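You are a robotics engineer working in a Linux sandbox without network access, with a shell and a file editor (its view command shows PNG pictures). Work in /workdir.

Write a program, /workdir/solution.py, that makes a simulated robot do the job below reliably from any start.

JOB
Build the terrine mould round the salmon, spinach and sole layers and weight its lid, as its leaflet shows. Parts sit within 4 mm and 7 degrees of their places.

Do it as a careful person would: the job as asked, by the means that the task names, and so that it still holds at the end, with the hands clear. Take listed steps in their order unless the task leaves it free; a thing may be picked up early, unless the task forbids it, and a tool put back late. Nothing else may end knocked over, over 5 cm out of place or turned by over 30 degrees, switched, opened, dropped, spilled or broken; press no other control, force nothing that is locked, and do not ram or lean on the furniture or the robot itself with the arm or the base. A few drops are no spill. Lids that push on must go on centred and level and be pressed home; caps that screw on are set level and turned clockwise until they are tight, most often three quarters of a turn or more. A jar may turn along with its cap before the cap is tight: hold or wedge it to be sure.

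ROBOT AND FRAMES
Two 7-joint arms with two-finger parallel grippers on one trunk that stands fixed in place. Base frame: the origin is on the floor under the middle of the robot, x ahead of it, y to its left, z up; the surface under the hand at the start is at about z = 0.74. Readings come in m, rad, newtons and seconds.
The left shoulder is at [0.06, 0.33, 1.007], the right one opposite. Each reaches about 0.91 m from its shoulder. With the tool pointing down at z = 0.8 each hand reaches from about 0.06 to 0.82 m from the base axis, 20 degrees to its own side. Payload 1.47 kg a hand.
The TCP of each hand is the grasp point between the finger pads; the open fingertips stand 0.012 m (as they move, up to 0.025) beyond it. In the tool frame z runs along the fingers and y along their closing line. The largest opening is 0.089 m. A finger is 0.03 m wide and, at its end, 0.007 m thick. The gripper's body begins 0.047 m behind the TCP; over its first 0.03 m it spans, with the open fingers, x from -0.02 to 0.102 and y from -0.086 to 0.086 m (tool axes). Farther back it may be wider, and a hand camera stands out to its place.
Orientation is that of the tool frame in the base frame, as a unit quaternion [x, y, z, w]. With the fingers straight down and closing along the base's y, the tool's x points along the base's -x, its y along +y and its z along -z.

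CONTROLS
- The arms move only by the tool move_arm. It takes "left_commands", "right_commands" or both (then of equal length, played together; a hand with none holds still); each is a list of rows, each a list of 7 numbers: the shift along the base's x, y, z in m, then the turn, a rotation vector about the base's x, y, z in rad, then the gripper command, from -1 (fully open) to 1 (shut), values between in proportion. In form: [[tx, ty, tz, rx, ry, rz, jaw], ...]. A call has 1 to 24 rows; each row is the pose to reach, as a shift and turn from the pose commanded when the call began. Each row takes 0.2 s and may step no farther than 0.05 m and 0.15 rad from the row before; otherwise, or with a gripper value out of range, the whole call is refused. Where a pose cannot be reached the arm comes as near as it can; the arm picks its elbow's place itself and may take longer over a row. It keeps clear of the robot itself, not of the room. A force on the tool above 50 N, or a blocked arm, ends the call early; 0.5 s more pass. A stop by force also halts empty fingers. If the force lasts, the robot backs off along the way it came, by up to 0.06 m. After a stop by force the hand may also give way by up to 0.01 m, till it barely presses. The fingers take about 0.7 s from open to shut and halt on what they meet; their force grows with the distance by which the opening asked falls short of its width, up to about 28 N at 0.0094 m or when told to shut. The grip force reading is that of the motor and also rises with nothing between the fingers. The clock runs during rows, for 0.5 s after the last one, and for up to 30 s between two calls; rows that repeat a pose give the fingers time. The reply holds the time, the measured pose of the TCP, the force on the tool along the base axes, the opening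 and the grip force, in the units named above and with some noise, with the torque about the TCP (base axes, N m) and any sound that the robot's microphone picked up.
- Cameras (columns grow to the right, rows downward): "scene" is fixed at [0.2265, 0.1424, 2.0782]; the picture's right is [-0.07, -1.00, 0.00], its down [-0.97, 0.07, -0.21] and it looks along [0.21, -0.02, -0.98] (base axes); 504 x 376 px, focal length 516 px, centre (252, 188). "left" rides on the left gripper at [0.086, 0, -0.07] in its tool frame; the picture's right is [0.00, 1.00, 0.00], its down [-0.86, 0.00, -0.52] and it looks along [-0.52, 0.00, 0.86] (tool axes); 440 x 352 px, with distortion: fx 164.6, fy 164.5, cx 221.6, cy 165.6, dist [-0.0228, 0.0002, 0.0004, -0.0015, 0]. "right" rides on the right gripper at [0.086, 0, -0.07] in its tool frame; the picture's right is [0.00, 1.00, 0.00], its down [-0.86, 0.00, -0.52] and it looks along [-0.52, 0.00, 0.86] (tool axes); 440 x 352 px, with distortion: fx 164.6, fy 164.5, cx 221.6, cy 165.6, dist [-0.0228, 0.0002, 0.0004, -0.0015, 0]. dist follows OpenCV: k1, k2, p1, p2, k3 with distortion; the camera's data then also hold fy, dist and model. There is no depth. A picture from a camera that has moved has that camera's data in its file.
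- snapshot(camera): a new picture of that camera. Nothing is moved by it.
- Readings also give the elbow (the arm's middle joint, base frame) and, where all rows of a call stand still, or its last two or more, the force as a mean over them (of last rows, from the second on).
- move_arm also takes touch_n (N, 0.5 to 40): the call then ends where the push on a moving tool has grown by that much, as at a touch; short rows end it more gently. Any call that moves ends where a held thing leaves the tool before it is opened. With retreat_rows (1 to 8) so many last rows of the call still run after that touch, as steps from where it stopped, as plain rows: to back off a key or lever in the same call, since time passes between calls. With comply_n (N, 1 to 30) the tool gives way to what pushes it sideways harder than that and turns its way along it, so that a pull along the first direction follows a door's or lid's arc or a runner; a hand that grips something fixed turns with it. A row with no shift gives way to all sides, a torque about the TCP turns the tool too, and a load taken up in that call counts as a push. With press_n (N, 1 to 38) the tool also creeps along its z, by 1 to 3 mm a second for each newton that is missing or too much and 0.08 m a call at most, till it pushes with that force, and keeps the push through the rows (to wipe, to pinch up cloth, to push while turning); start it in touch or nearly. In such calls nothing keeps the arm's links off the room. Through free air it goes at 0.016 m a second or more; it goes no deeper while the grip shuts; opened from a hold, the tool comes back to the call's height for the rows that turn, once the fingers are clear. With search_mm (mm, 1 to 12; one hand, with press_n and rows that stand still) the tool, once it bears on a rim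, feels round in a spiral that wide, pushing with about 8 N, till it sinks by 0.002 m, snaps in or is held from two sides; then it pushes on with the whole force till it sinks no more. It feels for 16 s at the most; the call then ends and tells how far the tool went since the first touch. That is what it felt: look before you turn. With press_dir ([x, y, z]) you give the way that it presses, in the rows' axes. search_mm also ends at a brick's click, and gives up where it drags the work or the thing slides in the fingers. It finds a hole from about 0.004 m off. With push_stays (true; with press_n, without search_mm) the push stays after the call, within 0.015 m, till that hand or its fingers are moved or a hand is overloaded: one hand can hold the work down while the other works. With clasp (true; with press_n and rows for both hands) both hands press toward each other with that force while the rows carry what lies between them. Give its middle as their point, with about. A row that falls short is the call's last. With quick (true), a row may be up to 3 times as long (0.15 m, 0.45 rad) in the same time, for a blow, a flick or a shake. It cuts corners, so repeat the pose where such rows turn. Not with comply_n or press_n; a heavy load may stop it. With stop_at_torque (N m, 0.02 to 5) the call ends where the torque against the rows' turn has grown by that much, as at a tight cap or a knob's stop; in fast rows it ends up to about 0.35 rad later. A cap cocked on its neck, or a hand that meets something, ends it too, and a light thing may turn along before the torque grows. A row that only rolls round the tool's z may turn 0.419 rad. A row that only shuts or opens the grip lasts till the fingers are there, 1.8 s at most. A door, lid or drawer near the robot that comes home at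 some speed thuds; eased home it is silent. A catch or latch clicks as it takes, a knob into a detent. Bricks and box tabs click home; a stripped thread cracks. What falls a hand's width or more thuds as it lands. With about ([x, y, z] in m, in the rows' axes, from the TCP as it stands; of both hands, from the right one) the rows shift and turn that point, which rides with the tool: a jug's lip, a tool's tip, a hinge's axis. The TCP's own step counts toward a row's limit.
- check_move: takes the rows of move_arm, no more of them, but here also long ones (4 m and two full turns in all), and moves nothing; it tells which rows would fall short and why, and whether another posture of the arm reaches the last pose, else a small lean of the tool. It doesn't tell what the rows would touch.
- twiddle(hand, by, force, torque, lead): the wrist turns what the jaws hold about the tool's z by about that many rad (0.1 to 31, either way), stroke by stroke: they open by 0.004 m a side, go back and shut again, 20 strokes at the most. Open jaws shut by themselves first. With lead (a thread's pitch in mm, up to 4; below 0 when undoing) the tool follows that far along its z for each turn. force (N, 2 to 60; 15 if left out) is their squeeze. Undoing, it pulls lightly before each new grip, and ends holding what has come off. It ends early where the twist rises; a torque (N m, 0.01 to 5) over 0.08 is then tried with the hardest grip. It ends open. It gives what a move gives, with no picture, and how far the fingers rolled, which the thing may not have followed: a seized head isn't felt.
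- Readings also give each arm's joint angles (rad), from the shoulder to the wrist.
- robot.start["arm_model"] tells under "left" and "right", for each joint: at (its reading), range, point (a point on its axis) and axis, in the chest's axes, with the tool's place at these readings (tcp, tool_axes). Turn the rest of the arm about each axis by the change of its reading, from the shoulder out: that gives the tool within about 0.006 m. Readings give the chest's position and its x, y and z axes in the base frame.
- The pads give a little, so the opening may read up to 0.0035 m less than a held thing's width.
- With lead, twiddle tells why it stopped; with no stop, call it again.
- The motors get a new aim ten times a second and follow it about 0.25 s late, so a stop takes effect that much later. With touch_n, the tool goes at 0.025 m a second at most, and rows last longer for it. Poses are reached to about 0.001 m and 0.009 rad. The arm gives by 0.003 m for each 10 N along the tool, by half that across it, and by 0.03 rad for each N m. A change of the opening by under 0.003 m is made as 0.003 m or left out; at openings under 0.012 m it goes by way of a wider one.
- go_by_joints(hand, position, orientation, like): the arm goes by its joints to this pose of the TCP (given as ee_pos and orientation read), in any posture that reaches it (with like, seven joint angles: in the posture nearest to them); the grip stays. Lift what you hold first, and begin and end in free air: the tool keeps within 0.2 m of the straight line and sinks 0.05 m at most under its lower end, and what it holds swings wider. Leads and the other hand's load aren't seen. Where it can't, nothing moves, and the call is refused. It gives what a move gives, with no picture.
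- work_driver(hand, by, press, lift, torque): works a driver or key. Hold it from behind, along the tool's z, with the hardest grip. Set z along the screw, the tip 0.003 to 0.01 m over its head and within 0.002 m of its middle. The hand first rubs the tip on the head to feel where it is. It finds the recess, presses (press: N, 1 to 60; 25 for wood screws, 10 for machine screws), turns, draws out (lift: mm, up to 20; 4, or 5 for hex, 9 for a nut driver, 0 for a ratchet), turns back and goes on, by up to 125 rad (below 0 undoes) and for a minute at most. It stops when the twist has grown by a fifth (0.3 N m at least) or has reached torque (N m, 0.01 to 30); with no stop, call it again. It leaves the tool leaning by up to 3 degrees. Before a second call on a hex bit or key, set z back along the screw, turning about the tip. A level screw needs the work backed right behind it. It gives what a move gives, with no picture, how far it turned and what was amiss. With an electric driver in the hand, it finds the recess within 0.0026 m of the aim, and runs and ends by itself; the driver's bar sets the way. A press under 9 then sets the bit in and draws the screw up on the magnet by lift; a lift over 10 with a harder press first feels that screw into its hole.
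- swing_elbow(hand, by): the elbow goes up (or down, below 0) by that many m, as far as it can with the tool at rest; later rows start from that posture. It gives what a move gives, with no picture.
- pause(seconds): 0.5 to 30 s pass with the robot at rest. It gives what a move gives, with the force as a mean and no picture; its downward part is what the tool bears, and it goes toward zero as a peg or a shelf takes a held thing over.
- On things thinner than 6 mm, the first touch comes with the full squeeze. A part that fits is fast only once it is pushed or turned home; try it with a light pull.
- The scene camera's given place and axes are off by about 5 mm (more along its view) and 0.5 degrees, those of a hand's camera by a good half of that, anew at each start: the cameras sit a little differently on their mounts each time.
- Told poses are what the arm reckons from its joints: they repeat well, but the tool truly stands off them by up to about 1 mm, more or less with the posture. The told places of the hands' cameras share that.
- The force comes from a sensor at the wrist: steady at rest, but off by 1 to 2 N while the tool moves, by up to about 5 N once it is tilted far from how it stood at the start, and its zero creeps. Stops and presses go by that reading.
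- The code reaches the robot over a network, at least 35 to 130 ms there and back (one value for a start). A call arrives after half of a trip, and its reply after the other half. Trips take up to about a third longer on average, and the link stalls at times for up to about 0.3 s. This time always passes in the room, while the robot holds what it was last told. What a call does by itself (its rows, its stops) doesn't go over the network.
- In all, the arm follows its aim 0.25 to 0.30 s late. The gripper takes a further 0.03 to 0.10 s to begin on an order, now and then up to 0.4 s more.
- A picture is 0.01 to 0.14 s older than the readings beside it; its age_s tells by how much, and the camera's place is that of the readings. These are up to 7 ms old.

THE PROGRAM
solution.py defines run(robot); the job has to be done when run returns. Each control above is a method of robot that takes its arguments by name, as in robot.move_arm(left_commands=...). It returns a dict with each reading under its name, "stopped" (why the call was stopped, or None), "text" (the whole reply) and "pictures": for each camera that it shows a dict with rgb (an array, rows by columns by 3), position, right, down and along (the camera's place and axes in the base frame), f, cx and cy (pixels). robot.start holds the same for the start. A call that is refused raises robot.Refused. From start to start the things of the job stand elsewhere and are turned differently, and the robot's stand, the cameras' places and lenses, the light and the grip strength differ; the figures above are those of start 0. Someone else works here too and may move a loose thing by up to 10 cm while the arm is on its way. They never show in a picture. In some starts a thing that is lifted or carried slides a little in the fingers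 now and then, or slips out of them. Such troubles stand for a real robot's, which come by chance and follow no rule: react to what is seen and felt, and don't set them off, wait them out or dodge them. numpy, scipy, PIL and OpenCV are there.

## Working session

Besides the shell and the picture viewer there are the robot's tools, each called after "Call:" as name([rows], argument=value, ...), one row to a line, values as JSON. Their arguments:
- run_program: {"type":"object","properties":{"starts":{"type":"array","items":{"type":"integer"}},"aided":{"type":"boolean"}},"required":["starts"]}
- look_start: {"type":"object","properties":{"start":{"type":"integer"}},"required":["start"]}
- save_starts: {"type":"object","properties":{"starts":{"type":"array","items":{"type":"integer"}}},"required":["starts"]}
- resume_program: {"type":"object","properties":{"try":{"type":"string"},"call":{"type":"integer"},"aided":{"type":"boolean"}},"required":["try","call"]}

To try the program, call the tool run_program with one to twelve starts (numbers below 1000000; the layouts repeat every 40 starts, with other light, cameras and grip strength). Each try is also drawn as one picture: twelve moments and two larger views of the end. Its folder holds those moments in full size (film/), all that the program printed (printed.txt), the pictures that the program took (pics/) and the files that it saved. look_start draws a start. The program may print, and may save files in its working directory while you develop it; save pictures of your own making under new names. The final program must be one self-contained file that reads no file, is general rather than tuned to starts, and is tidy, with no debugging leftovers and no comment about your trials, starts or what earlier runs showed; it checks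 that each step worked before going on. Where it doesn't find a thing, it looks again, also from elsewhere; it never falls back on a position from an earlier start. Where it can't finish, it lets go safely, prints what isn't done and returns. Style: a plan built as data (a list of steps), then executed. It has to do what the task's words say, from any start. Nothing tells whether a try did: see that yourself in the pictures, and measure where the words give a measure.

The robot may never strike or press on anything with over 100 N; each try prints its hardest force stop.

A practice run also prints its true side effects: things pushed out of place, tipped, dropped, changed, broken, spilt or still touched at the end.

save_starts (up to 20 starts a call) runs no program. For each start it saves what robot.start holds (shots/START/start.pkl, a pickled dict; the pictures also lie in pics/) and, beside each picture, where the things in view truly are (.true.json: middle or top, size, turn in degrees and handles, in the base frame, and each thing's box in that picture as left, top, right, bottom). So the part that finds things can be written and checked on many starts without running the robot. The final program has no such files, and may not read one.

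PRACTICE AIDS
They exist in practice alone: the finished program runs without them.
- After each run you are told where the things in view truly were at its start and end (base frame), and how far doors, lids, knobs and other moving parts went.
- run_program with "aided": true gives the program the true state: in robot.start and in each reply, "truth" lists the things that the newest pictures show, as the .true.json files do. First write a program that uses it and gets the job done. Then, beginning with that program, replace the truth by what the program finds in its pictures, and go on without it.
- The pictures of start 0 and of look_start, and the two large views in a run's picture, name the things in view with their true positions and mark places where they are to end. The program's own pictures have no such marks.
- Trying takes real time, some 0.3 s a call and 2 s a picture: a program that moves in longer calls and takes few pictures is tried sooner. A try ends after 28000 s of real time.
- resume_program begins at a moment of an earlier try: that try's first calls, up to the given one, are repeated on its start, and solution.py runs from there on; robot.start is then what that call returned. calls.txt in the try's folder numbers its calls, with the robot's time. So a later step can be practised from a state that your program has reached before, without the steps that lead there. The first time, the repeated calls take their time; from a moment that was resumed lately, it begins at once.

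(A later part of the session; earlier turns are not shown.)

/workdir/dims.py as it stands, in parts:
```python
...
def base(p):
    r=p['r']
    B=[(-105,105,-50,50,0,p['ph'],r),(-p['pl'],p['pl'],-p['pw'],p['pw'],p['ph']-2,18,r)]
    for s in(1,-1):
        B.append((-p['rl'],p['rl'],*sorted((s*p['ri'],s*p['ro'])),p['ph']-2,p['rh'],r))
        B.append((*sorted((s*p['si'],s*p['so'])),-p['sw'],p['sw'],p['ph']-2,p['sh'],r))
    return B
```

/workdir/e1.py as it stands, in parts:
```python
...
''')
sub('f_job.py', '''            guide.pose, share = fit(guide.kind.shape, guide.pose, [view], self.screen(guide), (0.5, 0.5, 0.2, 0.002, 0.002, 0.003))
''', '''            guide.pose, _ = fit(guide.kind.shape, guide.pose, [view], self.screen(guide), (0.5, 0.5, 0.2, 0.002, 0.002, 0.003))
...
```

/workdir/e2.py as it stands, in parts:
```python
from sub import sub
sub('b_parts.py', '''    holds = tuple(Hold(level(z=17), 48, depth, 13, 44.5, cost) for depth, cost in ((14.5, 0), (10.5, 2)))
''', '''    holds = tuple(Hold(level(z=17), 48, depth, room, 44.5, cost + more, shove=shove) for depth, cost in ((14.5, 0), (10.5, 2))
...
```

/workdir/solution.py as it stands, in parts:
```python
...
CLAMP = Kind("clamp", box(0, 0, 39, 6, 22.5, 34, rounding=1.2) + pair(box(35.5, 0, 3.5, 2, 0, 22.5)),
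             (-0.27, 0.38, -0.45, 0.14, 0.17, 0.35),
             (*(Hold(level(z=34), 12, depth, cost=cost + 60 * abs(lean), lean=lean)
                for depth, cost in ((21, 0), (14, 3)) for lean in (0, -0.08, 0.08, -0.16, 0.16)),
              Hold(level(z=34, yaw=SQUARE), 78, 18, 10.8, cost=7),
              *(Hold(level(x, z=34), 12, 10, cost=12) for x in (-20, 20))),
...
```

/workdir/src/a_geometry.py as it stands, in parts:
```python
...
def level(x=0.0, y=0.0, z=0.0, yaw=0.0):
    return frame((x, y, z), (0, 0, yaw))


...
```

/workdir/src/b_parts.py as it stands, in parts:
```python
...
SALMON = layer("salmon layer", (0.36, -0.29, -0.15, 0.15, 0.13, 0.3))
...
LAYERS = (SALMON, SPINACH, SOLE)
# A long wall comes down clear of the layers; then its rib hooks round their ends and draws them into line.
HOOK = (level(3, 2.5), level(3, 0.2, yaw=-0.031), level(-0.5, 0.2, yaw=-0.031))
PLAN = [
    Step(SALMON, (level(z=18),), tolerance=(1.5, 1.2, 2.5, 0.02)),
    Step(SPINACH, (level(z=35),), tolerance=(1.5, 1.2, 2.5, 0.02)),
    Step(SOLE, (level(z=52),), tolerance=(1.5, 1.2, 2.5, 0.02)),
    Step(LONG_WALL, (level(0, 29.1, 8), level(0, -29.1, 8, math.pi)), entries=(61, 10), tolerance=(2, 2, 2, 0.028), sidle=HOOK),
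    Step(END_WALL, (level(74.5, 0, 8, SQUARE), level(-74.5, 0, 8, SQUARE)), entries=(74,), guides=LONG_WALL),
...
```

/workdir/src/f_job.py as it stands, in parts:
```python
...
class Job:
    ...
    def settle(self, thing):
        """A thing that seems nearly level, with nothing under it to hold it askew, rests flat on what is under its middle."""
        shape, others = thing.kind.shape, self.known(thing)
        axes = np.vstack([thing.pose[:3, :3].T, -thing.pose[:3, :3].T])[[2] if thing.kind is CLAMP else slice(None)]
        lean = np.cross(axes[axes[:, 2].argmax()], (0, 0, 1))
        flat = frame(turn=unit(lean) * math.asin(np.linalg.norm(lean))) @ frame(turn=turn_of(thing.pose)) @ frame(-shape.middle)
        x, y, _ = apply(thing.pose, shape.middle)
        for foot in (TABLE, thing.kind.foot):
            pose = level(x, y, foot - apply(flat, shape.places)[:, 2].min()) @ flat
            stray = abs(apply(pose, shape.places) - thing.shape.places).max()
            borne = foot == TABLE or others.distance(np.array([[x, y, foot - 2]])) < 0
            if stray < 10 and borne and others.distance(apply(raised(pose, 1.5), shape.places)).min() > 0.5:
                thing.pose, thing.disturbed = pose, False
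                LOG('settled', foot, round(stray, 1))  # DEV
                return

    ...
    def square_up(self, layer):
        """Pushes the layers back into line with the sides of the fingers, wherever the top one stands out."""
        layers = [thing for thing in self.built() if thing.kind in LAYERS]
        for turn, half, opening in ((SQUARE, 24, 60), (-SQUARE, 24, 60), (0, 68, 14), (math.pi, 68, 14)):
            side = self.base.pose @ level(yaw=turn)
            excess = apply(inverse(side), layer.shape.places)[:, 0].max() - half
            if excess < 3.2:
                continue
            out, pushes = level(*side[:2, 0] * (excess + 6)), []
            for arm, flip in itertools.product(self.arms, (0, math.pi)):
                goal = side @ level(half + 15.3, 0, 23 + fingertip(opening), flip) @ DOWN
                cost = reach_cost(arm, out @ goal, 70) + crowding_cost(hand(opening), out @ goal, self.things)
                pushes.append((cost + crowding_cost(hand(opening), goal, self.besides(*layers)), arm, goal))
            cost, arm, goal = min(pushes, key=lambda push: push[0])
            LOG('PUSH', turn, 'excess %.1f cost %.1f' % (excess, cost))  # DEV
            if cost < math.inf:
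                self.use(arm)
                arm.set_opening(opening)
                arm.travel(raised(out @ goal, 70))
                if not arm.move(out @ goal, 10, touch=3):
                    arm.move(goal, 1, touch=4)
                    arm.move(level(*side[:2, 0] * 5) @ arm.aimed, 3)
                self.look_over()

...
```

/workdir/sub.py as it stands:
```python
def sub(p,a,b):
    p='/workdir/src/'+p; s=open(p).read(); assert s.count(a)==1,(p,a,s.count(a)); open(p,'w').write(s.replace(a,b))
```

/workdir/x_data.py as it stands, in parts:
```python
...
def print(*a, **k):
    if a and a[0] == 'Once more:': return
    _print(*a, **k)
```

```bash
cd /workdir; grep -h "INSPECT long" runs/048_start288/log.txt; echo; grep -h "INSPECT long" runs/040_*/log.txt runs/046_*/log.txt runs/029_*/log.txt | sed 's/.*top //' | awk '{print $1}' | sort -n | awk '{a[NR]=$1} END{print NR, a[1], a[int(NR*.1)], a[int(NR/2)], a[int(NR*.9)], a[NR-1], a[NR]}'; n=$(grep -n "^CHOOSE long" runs/048_start288/log.txt | tail -1 | cut -d: -f1); sed -n "$n,\$p" runs/048_start288/log.txt | grep -v "look\|off" | sed -n '14,50p' | cut -c1-150
```

```text
INSPECT long wall 0.79 [-0.1  0.8  0.1  6.8] top 0.4 0.0 1.17/0.71
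INSPECT long wall 0.68 [-0.2  0.4 -0.9  7.2] top 0.2 -3.0 0.93/0.63
INSPECT long wall 0.52 [-0.5  1.5 -0.8 40.3] top 4.5 -10.0 0.83/0.77
INSPECT long wall 0.77 [ 0.5  0.4 -1.1  4.7] top 0.7 0.0 1.34/0.66
INSPECT long wall 0.71 [-0.7  0.6 -0.8 51.8] top 4.4 0.0 0.88/0.79
INSPECT long wall 0.72 [ 0.7  0.4 -0.6  4.3] top 0.3 0.0 1.22/0.89
INSPECT long wall 0.53 [ 0.1  0.8 -0.4  5.2] top 0.5 -9.0 1.00/0.96

90 -1.1 -0.7 0.0 0.7 2.7 4.2
slip [-0.2 -0.1  0. ] [-1.5 -0.8  0.1] w 3.9/20.8
  move r 4 [651.6 -16.  855.4] err [0.4 0.2 0.2] [ 0 -2 -1] F [ 0.1 -0.5 -1.5] w 3.9/21.1 t 865.1 
  move r 5 [651.6 -16.  933.5] err [-0.2  0.5 -0.2] [ 0 -2  0] F [ 0.  -0.1 -1.1] w 3.9/20.8 t 866.7 
  move r 2 [647.1 -16.5 933.7] err [ 0.3  0.1 -0.3] [ 2  4 -1] F [ 0.1 -0.3 -1.5] w 3.9/21.6 t 867.8 
  move r 2 [647.1 -16.5 921. ] err [ 0.4  0.2 -0.1] [ 2  4 -1] F [ 0.1 -0.5 -1.4] w 3.9/21.7 t 868.8 
load long wall 1.0 0.57/0.44
mould [618.1 -15.  740.7] [ 0.1 -0.4  0.1] [-4.4  0.8 -3.7] 0.7
  move r 6 [649.6 -19.5 903.2] err [-0.1 -0.1  0.1] [-2  1  3] F [ 0.1 -0.5 -1.3] w 3.9/21.1 t 871.3 
load long wall 2.0 0.59/0.53
mould [618.1 -15.3 740.8] [-0.2  0.   0.1] [-0.2 -0.3 -0. ] 0.67
  move r 2 [649.5 -19.7 902.3] err [-0.2  0.1 -0.5] [ 5 -3 -6] F [-0.1 -0.5 -1.4] w 3.9/21.3 t 872.9 
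  move r 11 [649.5 -19.7 895.8] err [ 0.   0.  -0.2] [ 5 -3 -4] F [-0.4 -0.5 -1.2] w 3.9/21.2 t 875.8 
  move r 15 [649.5 -19.7 854.3] err [ 0.1 -0.3  0. ] [ 5 -3 -6] F [ 0.2 -0.2 -1.3] w 3.9/21.0 t 879.4 
entry 61 (0, 0) False height 16.0
load long wall 0.0 0.72/0.44
mould [617.9 -15.6 741.1] [-0.4  0.2  0.2] [ 0.1 -0.3  2.6] 0.61
  move r 6 [647.1 -19.9 852.6] err [ 0.6  0.3 -0.3] [-2 -7  8] F [ 2.1 -0.7 -0.6] w 3.9/20.8 t 881.8 
  move r 7 [647.2 -16.4 852.6] err [ 0.4  0.4 -0.1] [-4 -6  8] F [ 1.4 -1.4 -1.4] w 3.9/20.8 t 883.9 
  move r 2 [647.  -16.9 852.6] err [ 0.1  0.6 -0.5] [ 3  1 -6] F [ 0.4 -0.4 -1.7] w 3.9/20.9 t 884.9 
load long wall 0.0 0.71/0.44
mould [618.  -15.4 741. ] [ 0.2 -0.1 -0.1] [ 0.4 -0.4  3.9] 0.6
  move r 3 [647.1 -16.6 849.5] err [-0.3  0.4  0.3] [-4 -6 -1] F [ 0.  -0.5 -1.4] w 3.9/21.0 t 886.8 
  move r 11 [647.1 -16.6 843. ] err [-0.3  0.1  0.3] [-5 -4 -1] F [-0.2 -0.6 -1.3] w 3.9/21.2 t 889.6 
entry 10 (0, 0) None height 6.8
  move r 3 [647.1 -16.6 839.5] err [-0.2 -0.3 -0.3] [-5 -1  2] F [ 0.   0.  -2.3] w 3.9/21.3 t 890.9 
  move r 10 [647.1 -16.6 833.5] err [-0.2 -0.2  2.9] [-5 -1  2] F [ 0.2 -0.1 -2.4] w 3.9/20.8 t 893.0 stopped in row 7 (right hand): TOUCH; the 
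seat True height -0.1
  move r 2 [647.1 -16.6 836.4] err [-0.2 -0.1  0.6] [-5 -1  2] F [-0.1 -0.3  0.2] w 15.9/0.1 t 894.2 
  move r 5 [647.1 -16.4 861.4] err [0.1 0.3 0.4] [-5 -1  2] F [ 0.1 -0.5  0. ] w 15.9/0.0 t 895.9 
  move r 3 [647.  -16.3 896.4] err [0.2 0.2 0.6] [-5 -1  2] F [-0.1 -0.5  0. ] w 15.9/0.1 t 897.1 
  move r 15 [543.1 -13.  872.3] err [ 0.5 -0.5  0.6] [0 0 5] F [ 0.4 -0.4  0.4] w 15.9/0.2 t 900.9 
mould [617.9 -15.2 740.3] [ 0.2  0.1 -0.7] [ 1.  -0.2 -2.4] 0.54
INSPECT long wall 0.72 [ 0.7  0.4 -0.6  4.3] top 0.3 0.0 1.22/0.89
INSPECT long wall 0.53 [ 0.1  0.8 -0.4  5.2] top 0.5 -9.0 1.00/0.96
PUSH 3.141592653589793 excess 3.4 cost inf

CHOOSE end wall [601.2 205.  748.6] [74.5  0.   8. ] left cost 1.3 tilt 0 depth 23 room 20.0 0.0 lean 0.0 at [ 0.  0. 74.]
```

```bash
cd /workdir; rm -rf src_046; cp -r src src_046; python3 - <<'E'
from sub import sub
sub('b_parts.py', "HOOK = (level(3, 2.5), level(3, 0.2, yaw=-0.031), level(-0.5, 0.2, yaw=-0.031))", "HOOK = (level(7, 8), level(7, 0.2, yaw=-0.031), level(-0.5, 0.2, yaw=-0.031))")
sub('f_job.py', "if excess < 3.2:", "if excess < 4.5:")
E
cat > x_shift.py <<'E'
_insert, _inspect = Job.insert, Job.inspect
_rng = []
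def insert2(self, thing, grip, step, place):
    if not _rng: _rng.append(np.random.default_rng(int(abs(self.base.pose[0, 3]) * 1e4)))
    if thing.kind in LAYERS:
        r = _rng[0]; off = (r.choice([-1, 1]) * r.uniform(3, 6), r.uniform(-4, 4) * (thing.kind is not SALMON), 0, r.uniform(-0.02, 0.02))
        print('off', np.round(off, 2), end='; '); place = place @ level(*off)
    _insert(self, thing, grip, step, place)
def inspect2(self, thing, arm, step, place):
    if thing.kind in LAYERS:
        thing.place, thing.pose = place, self.base.pose @ place; return
    _inspect(self, thing, arm, step, place)
Job.insert, Job.inspect = insert2, inspect2
del PLAN[6:]
E
python3 build.py x_shift.py
```

```text
1460 lines
```

Call:
run_program(starts=[290,291,292,293], aided=true)

```text
start 290: the program ran to its end; ended at 855 s after 472 calls; force stops 0; side effects: none; picture: runs/049_start290/film.png
truly, at the start (base frame, m): mould base middle [0.525, 0.016, 0.749], turned -75.0 degrees; long wall middle [0.528, 0.281, 0.785], turned -102.0 degrees; end wall middle [0.491, 0.335, 0.785], turned -102.0 degrees; wall clamp middle [0.382, 0.137, 0.757], turned -88.0 degrees; long wall middle [0.575, 0.271, 0.785], turned -102.0 degrees; end wall middle [0.472, 0.247, 0.785], turned -102.0 degrees; wall clamp middle [0.348, 0.248, 0.757], turned -156.0 degrees; salmon layer middle [0.452, -0.221, 0.752], turned -90.0 degrees; spinach layer middle [0.53, -0.22, 0.752], turned -90.0 degrees; sole layer middle [0.374, -0.221, 0.752], turned -90.0 degrees; press lid middle [0.381, 0.018, 0.759], turned 90.0 degrees; press weight middle [0.657, 0.253, 0.755], turned -171.0 degrees; press weight middle [0.671, -0.069, 0.755], turned 77.0 degrees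; fillet tray middle [0.452, -0.221, 0.744], turned -90.0 degrees; draining rack middle [0.505, 0.286, 0.75], turned -102.0 degrees; fish terrine leaflet middle [0.818, 0.114, 0.873], turned -90.0 degrees
truly, at the end (base frame, m): mould base middle [0.525, 0.016, 0.749], turned -75.0 degrees; long wall middle [0.497, 0.009, 0.785], turned 105.0 degrees; end wall middle [0.491, 0.335, 0.785], turned -102.0 degrees; wall clamp middle [0.382, 0.137, 0.757], turned -88.0 degrees; long wall middle [0.557, 0.024, 0.785], turned 105.0 degrees; end wall middle [0.472, 0.247, 0.785], turned -102.0 degrees; wall clamp middle [0.348, 0.248, 0.757], turned -156.0 degrees; spinach layer middle [0.523, 0.024, 0.783], turned -76.0 degrees; sole layer middle [0.524, 0.016, 0.8], turned -76.0 degrees; press lid middle [0.381, 0.018, 0.759], turned 90.0 degrees; press weight middle [0.657, 0.253, 0.755], turned -171.0 degrees; press weight middle [0.671, -0.069, 0.755], turned 77.0 degrees; wire rack middle [0.406, 0.54, 0.755], turned -90.0 degrees; drip plate middle [0.566, 0.545, 0.757], turned -90.0 degrees; wood chip cup middle [0.374, 0.687, 0.75], turned -90.0 degrees; draining rack middle [0.505, 0.286, 0.75], turned -102.0 degrees
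off [-3.1  0.   0.  -0. ]; off [ 5.4 -3.9  0.  -0. ]; off [3.6 1.2 0.  0. ]; Once more: the long wall has slid to the fingertips
Stopped, as the long wall does not get to its place. Not done: long wall, end wall, clamp

start 291: the program ran to its end; ended at 1921 s after 883 calls; force stops 0; side effects: none; picture: runs/049_start291/film.png
truly, at the start (base frame, m): mould base middle [0.572, -0.118, 0.749], turned -81.0 degrees; long wall middle [0.57, 0.115, 0.785], turned -90.0 degrees; end wall middle [0.522, 0.16, 0.785], turned -90.0 degrees; wall clamp middle [0.402, 0.2, 0.757], turned -44.0 degrees; long wall middle [0.618, 0.115, 0.785], turned -90.0 degrees; end wall middle [0.522, 0.07, 0.785], turned -90.0 degrees; wall clamp middle [0.414, 0.054, 0.757], turned 114.0 degrees; salmon layer middle [0.57, -0.371, 0.752], turned -89.0 degrees; spinach layer middle [0.648, -0.369, 0.752], turned -89.0 degrees; sole layer middle [0.492, -0.373, 0.752], turned -89.0 degrees; press lid middle [0.418, -0.087, 0.759], turned 105.0 degrees; press weight middle [0.697, -0.095, 0.755], turned -141.0 degrees; press weight middle [0.706, 0.049, 0.755], turned 69.0 degrees; draining rack middle [0.546, 0.115, 0.75], turned -90.0 degrees; fillet tray middle [0.57, -0.371, 0.744], turned -89.0 degrees; wire rack middle [0.456, 0.39, 0.755], turned -90.0 degrees
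truly, at the end (base frame, m): mould base middle [0.57, -0.119, 0.749], turned -80.0 degrees; long wall middle [0.57, 0.115, 0.785], turned -90.0 degrees; end wall middle [0.522, 0.16, 0.785], turned -90.0 degrees; wall clamp middle [0.402, 0.2, 0.757], turned -44.0 degrees; long wall middle [0.537, -0.125, 0.785], turned 100.0 degrees; end wall middle [0.522, 0.07, 0.785], turned -90.0 degrees; wall clamp middle [0.414, 0.054, 0.757], turned 114.0 degrees; salmon layer middle [0.566, -0.12, 0.766], turned -80.0 degrees; spinach layer middle [0.569, -0.118, 0.783], turned -80.0 degrees; sole layer middle [0.564, -0.121, 0.8], turned -79.0 degrees; press lid middle [0.418, -0.087, 0.759], turned 105.0 degrees; press weight middle [0.697, -0.095, 0.755], turned -141.0 degrees; press weight middle [0.706, 0.049, 0.755], turned 69.0 degrees; wood chip cup middle [0.424, 0.537, 0.75], turned -90.0 degrees; wire rack middle [0.456, 0.39, 0.755], turned -90.0 degrees; spirit burner middle [0.506, 0.537, 0.758], turned -90.0 degrees
off [-5.4  0.   0.   0. ]; off [ 3.5 -2.1  0.   0. ]; off [ 4.5 -2.5  0.   0. ]; Once more: the mould is not where it was
Once more: the long wall does not go in
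Once more: the long wall does not go in
Once more: the long wall does not go in
Once more: the long wall does not go in
Once more: the long wall does not go in
Once more: the right arm was stopped: stopped in row 4 (right hand): the held thing left the tool; the commanded pose is now the measured one
Once more: the long wall does not go in
Once more: the right arm was stopped: stopped in row 5 (right hand): the held thing left the tool; the commanded pose is now the measured one
Stopped, as the long wall does not get to its place. Not done: long wall, end wall, clamp

start 292: the program ran to its end; ended at 659 s after 336 calls; force stops 0; side effects: none; picture: runs/049_start292/film.png
truly, at the start (base frame, m): mould base middle [0.635, -0.092, 0.749], turned 92.0 degrees; long wall middle [0.594, 0.186, 0.785], turned -112.0 degrees; end wall middle [0.566, 0.246, 0.785], turned -112.0 degrees; wall clamp middle [0.464, 0.28, 0.757], turned -35.0 degrees; long wall middle [0.638, 0.168, 0.785], turned -112.0 degrees; end wall middle [0.532, 0.163, 0.785], turned -112.0 degrees; wall clamp middle [0.472, 0.122, 0.761], turned -51.0 degrees; salmon layer middle [0.628, -0.322, 0.752], turned -93.0 degrees; spinach layer middle [0.706, -0.325, 0.752], turned -93.0 degrees; sole layer middle [0.55, -0.318, 0.752], turned -93.0 degrees; press lid middle [0.505, -0.028, 0.759], turned -103.0 degrees; press weight middle [0.76, 0.01, 0.755], turned 17.0 degrees; press weight middle [0.769, -0.107, 0.755], turned -162.0 degrees; draining rack middle [0.572, 0.195, 0.75], turned -112.0 degrees; fillet tray middle [0.628, -0.322, 0.744], turned -93.0 degrees; wire rack middle [0.506, 0.44, 0.755], turned -90.0 degrees
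truly, at the end (base frame, m): mould base middle [0.635, -0.092, 0.749], turned 92.0 degrees; long wall middle [0.664, -0.09, 0.785], turned 92.0 degrees; end wall middle [0.632, -0.017, 0.785], turned -177.0 degrees; wall clamp middle [0.632, -0.017, 0.817], turned 92.0 degrees; long wall middle [0.606, -0.092, 0.785], turned 92.0 degrees; end wall middle [0.639, -0.165, 0.785], turned 3.0 degrees; wall clamp middle [0.638, -0.165, 0.817], turned -88.0 degrees; spinach layer middle [0.636, -0.091, 0.783], turned -87.0 degrees; sole layer middle [0.633, -0.092, 0.8], turned -87.0 degrees; press lid middle [0.505, -0.028, 0.759], turned -103.0 degrees; press weight middle [0.76, 0.01, 0.755], turned 17.0 degrees; press weight middle [0.769, -0.107, 0.755], turned -162.0 degrees; wire rack middle [0.506, 0.44, 0.755], turned -90.0 degrees; wood chip cup middle [0.474, 0.587, 0.75], turned -90.0 degrees; spirit burner middle [0.556, 0.587, 0.758], turned -90.0 degrees; drip plate middle [0.666, 0.445, 0.757], turned -90.0 degrees
off [-3.6  0.   0.  -0. ]; Once more: the spinach layer is not where it was
off [-3.6 -2.4  0.   0. ]; off [4.1 2.6 0.  0. ]; The mould is built.

start 293: the program ran to its end; ended at 2281 s after 1012 calls; force stops 0; side effects: none; picture: runs/049_start293/film.png
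truly, at the start (base frame, m): mould base middle [0.618, -0.041, 0.749], turned -91.0 degrees; long wall middle [0.572, 0.238, 0.785], turned -77.0 degrees; end wall middle [0.515, 0.271, 0.785], turned -77.0 degrees; wall clamp middle [0.767, 0.246, 0.757], turned 47.0 degrees; long wall middle [0.618, 0.249, 0.785], turned -77.0 degrees; end wall middle [0.535, 0.183, 0.785], turned -77.0 degrees; wall clamp middle [0.465, 0.071, 0.757], turned 68.0 degrees; salmon layer middle [0.559, -0.27, 0.752], turned -95.0 degrees; spinach layer middle [0.637, -0.277, 0.752], turned -95.0 degrees; sole layer middle [0.481, -0.263, 0.752], turned -95.0 degrees; press lid middle [0.496, -0.067, 0.759], turned 104.0 degrees; press weight middle [0.762, 0.053, 0.755], turned -38.0 degrees; press weight middle [0.763, -0.188, 0.755], turned -82.0 degrees; fillet tray middle [0.559, -0.27, 0.744], turned -95.0 degrees; draining rack middle [0.548, 0.232, 0.75], turned -77.0 degrees
truly, at the end (base frame, m): mould base middle [0.618, -0.041, 0.749], turned -91.0 degrees; long wall middle [0.589, -0.04, 0.785], turned 89.0 degrees; end wall middle [0.62, 0.033, 0.785], turned 179.0 degrees; wall clamp middle [0.767, 0.246, 0.757], turned 47.0 degrees; long wall middle [0.649, -0.041, 0.785], turned -91.0 degrees; end wall middle [0.535, 0.082, 0.742], turned -3.0 degrees; wall clamp middle [0.465, 0.071, 0.757], turned 68.0 degrees; sole layer middle [0.618, -0.048, 0.8], turned -89.0 degrees; press lid middle [0.496, -0.067, 0.759], turned 104.0 degrees; press weight middle [0.762, 0.053, 0.755], turned -38.0 degrees; press weight middle [0.763, -0.188, 0.755], turned -82.0 degrees; wire rack middle [0.506, 0.49, 0.755], turned -90.0 degrees; wood chip cup middle [0.474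, 0.637, 0.75], turned -90.0 degrees; spirit burner middle [0.556, 0.637, 0.758], turned -90.0 degrees; fillet tray middle [0.559, -0.27, 0.744], turned -95.0 degrees; draining rack middle [0.548, 0.232, 0.75], turned -77.0 degrees
off [-3.9 -0.   0.   0. ]; off [ 5.3 -3.4  0.  -0. ]; off [-4.2  2.8  0.  -0. ]; Once more: the left arm was stopped: stopped in row 4 (left hand): the held thing left the tool; the commanded pose is now the measured one
Once more: the left arm was stopped: stopped in row 4 (left hand): the held thing left the tool; the commanded pose is now the measured one
Once more: the right arm was stopped: stopped in row 5 (right hand): the held thing left the tool; the commanded pose is now the measured one
Once more: the end wall sticks
Once more: the right arm was stopped: stopped in row 5 (right hand): the held thing left the tool; the commanded pose is now the measured one
Once more: the end wall sticks
Once more: the end wall has slid to the fingertips
Once more: the end wall sticks
Once more: the end wall sticks
Once more: the end wall sticks
Once more: the end wall sticks
Stopped, as the end wall does not get to its place. Not done: end wall, clamp
```

```bash
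cd /workdir; show(){ n=$(grep -n "^CHOOSE long" runs/049_start$1/log.txt | sed -n "$2p" | cut -d: -f1); sed -n "$n,\$p" runs/049_start$1/log.txt | grep -v "look\|off\|^mould\|^load" | awk '/^entry 61/{f=1} f{print} /^INSPECT|^TROUBLE/{if(f&&++k>='$3')exit}' | cut -c1-135 | sed 's/stopped in row/@/; s/(.*hand)://; s/; the.*//'; }; echo 291; show 291 1 1 | head -24; echo; echo 290; show 290 1 1 | head -14; grep "^INSPECT" runs/049_start290/log.txt | cut -c9-70
```

```text
291
entry 61 (0, 0) False height 15.5
  move l 13 [ 541.6 -116.9  847.7] err [-0.2  0.3  0.1] [ 1 -1  0] F [ 0.2 -0.2 -1.1] w 4.0/26.0 t 266.6 
  move l 12 [ 542.7 -124.4  847.7] err [-0.2  0.9  0.3] [ 1 -1  0] F [ 0.1  0.2 -1. ] w 4.0/25.9 t 269.6 
  move l 2 [ 542.8 -123.8  847.7] err [-0.1  0.5 -0.4] [ 3 -1  1] F [ 0.  -0.1 -1.2] w 4.0/25.9 t 270.7 
  move l 4 [ 543.  -123.7  844.6] err [-0.1  0.2  0.4] [2 0 0] F [ 0.1  0.  -1. ] w 4.0/26.3 t 272.6 
  move l 11 [ 543.  -123.7  838.1] err [ 0.1 -0.3  0.6] [ 1 -1  0] F [ 0.1 -0.2 -0.6] w 4.0/25.6 t 275.4 
entry 10 (0, 0) None height 7.1
  move l 6 [ 543.  -123.7  835.1] err [ 0.  -0.2  0.4] [ 3 -1  0] F [ 0.1 -0.2 -1.1] w 4.0/25.5 t 277.3 
seat False height 3.9
  move l 2 [ 543.  -123.7  835.1] err [ 0.  -0.2  0.5] [ 3 -1  0] F [ 0.1 -0.3  0.7] w 15.8/0.1 t 278.5 
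  move l 5 [ 543.  -123.8  860.1] err [ 0.5 -0.2  0.7] [ 3 -1  0] F [ 0.2 -0.1  0.2] w 15.8/0.1 t 280.1 
  move l 3 [ 543.  -123.9  895.1] err [ 0.2 -0.2  0.7] [ 1 -1  0] F [0.  0.  0.4] w 15.8/0.0 t 281.4 
  move l 15 [ 497.7 -130.7  874.8] err [ 0.3 -0.5  0.5] [-6  0  2] F [ 0.3 -0.2  0.7] w 15.8/0.1 t 285.1 
INSPECT long wall 0.7 [ 0.1  0.2 -0.6  4.2] top 0.2 0.0 1.34/0.82

290
entry 61 (0, 0) False height 16.6
  move l 13 [494.3  17.4 845.8] err [0.3 0.4 0. ] [ 1  5 -5] F [-0.1 -0.1 -1.8] w 4.1/22.0 t 252.7 
  move l 12 [496.1  10.1 845.8] err [ 0.5 -0.5 -0.1] [ 0  7 -5] F [ 0.  -0.3 -1.8] w 4.1/21.9 t 255.7 
  move l 2 [496.2  10.7 845.8] err [ 0.8 -0.   0.1] [ 0  7 -5] F [-0.2 -0.5 -1.6] w 4.1/21.7 t 256.7 
  move l 3 [496.3  10.1 843. ] err [-0.5  0.3  0. ] [ 1 -5 -5] F [-0.1 -0.3 -1.9] w 4.1/22.1 t 258.5 
  move l 11 [496.3  10.1 836.5] err [-0.4  0.3  0.3] [ 1 -5 -2] F [ 0.   0.1 -1.4] w 4.1/22.1 t 261.2 @ 11  TO
entry 10 (0, 0) True height 6.8
  move l 3 [496.3  10.1 841.8] err [-0.6 -0.   0.3] [ 1 -5 -5] F [ 0.  -0.2 -1.8] w 4.1/21.7 t 262.5 
  move l 3 [496.3  10.1 846. ] err [-0.7  0.1  0.2] [ 1 -5 -5] F [-0.2 -0.2 -1.6] w 4.1/21.9 t 263.7 
  move l 4 [496.1  10.1 842.9] err [-0.3 -0.  -0.1] [ 1 -5 -4] F [-0.1 -0.1 -1.3] w 4.1/21.9 t 265.7 
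  move l 11 [496.1  10.1 836.4] err [-0.2  0.2  0.2] [ 1 -5 -2] F [ 0.   0.  -1.7] w 4.1/22.0 t 268.6 
entry 10 (0, 0) None height 6.7
  move l 2 [496.1  10.1 835.9] err [-0.1 -0.   0.3] [ 1 -5 -2] F [ 0.1 -0.1 -1.5] w 4.1/21.9 t 269.6 
seat False height 6.3
long wall 0.74 [0.3 0.1 0.  5.2] top -0.2 0.0 1.40/0.66
long wall 0.71 [ 0.1  2.6 -0.9 10.4] top 1.9 -1.0 0.98/0.71
long wall 0.73 [ 0.3 -1.5 -0.3 75.4] top 4.1 -10.0 1.21/1.09
long wall 0.74 [ 0.1  0.4 -0.2  4.2] top 0.1 0.0 1.52/0.76
long wall 0.69 [-0.4  0.8 -0.9  7.7] top 0.3 -2.0 0.93/0.70
long wall 0.72 [ 0.1  0.1 -0.3 52.2] top 3.9 -10.0 1.17/1.08
long wall 0.74 [-0.2 -0.5 -0.1  3.2] top -0.3 0.0 1.39/0.68
long wall 0.78 [  0.1   0.3   0.5 117.3] top 9.0 -19.0 0.77/0.
long wall 0.66 [-0.7  1.9 -0.4 11.7] top 1.1 0.0 1.02/0.70
long wall 0.65 [-0.2 -0.3  0.  99.7] top 7.0 -19.0 0.93/0.87
long wall 0.75 [ 0.2 -0.6  0.1  2. ] top -0.8 0.0 1.41/0.65
long wall 0.78 [ -0.8   0.4   0.7 110.4] top 8.6 -16.0 0.97/0.
long wall 0.69 [ 0.1  2.4 -0.8 16.3] top 1.3 0.0 0.86/0.73
long wall 0.66 [  0.1  -0.9  -0.1 103.6] top 6.7 -19.0 0.99/0.
long wall 0.73 [ 0.2 -0.4 -0.5  4.2] top -0.4 0.0 1.23/0.75
```

```bash
cd /workdir; cp src_046/* src/; python3 - <<'E'
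from sub import sub
sub('f_job.py', "[[2] if thing.kind is CLAMP else slice(None)]", "[[2, 5] if thing.kind is CLAMP else slice(None)]")
E
python3 build.py final; python3 lint.py 2>/dev/null; grep -n "LOG\|DEV\|pickle\|open(" solution.py; awk 'length>130' solution.py | wc -l; grep -n "#" solution.py | grep -vi "^[0-9]*:# ---\|    # ---" | cut -c1-170 | sed 's/  */ /g' | head -70
```

```text
1390 lines
unused def run
attrs never read set()
long lines []
[]
0
14:TABLE = 740.0 # height of the counter
15:HIGH = 945.0 # an empty hand travels at this height
16:WIDEST = 88.8 # opening of the fingers
183: face: np.ndarray # on the part: top and middle of the gripped faces, z up, y along the closing line
185: depth: float # how far the fingertips reach down from there
186: room: float = 20.0 # how much wider the fingers are as they come
187: squeeze: float = 0.0 # the opening asked
189: short: float = 0.0 # how far over its seat the part has to be let go
190: feel: bool = False # whether the fingertips go on down to what the part lies on
191: lean: float = 0.0 # how far the fingers come in askew, and so tip the part as they shut
192: shove: float = 0.0 # how far a finger may push aside what lies next to the part
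198: shape: Shape # the origin is the middle of its foot
199: colour: tuple # log of red/green, blue/green and brightness against the counter; then their spreads
201: foot: float = TABLE # height of what it stands on at first
202: turns: int = 2 # in how many turns about its z it looks the same
203: sketch: Shape = None # the edges to search for, where they differ from the shape's
204: held: Shape = None # its shape in the fingers, where that differs
205: falls: tuple = () # the turns about its x in which it may lie, other than upright
206: rescues: tuple = () # holds by which one hand takes it from there and offers it to the other
279: places: tuple # on the base
280: entries: tuple = () # heights over its place at which the part meets a narrow opening
281: guides: Kind = None # the parts that form that opening
282: tolerance: tuple = (2.5, 2.5, 2.0, 0.05) # along its x, y and z, and its turn
283: sidle: tuple = (level(),) # offsets from its place: the first for the way down, the others before the last entry
287:# A long wall comes down clear of the layers; then its rib hooks round their ends and draws them into line.
552: self.bias = np.zeros(3) # what the readings lack against the camera's data
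555: self.aimed = self.pose # the pose commanded, which the rows of a call count from
672:MEETING = (430, 0, 985) # where one hand passes a part to the other
673:TILTS = np.radians(np.arange(-55, 56, 5)) # of the tool, about the closing line
680: place: np.ndarray = None # where it belongs on the base, once it is there
681: disturbed: bool = False # whether it may rest askew
682: handled: bool = False # whether it has been in the fingers
683: evidence: float = 0.45 # the share of its edges that a picture has to show; less once a doubt proved idle
684: barred: tuple = () # the closing lines with which the hand met something on its way to it
696: tool: np.ndarray # the tool's pose on the part
697: flip: np.ndarray = None # the part's turn on its place
698: origin: np.ndarray = None # the tool's pose for putting the part back, while it holds on
699: opening: float = 0.0 # as the fingers shut on the part
835:SURVEY = ((380, 220, 0.5, 0.0), (550, 200, 0.5, 0.0), (660, 150, math.pi, 0.4)) # x, y to the arm's side, roll, lean
836:SURE, LIKELY, POSSIBLE = 0.42, 0.34, 0.27 # merits of a match
844: score: float = field(compare=False) # of the search that led to it
889: self.at_first = None # the counter as it was at the start
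958: if thing.handled and share * worth > best.merit: # edges that were there at the start belong to something else
970: for _ in range(30 if thing.disturbed and best.merit < SURE else 0): # rocks the match about points on its edges
1077: if not views[1:]: # the sides of a long thing match even where its ends do not
```

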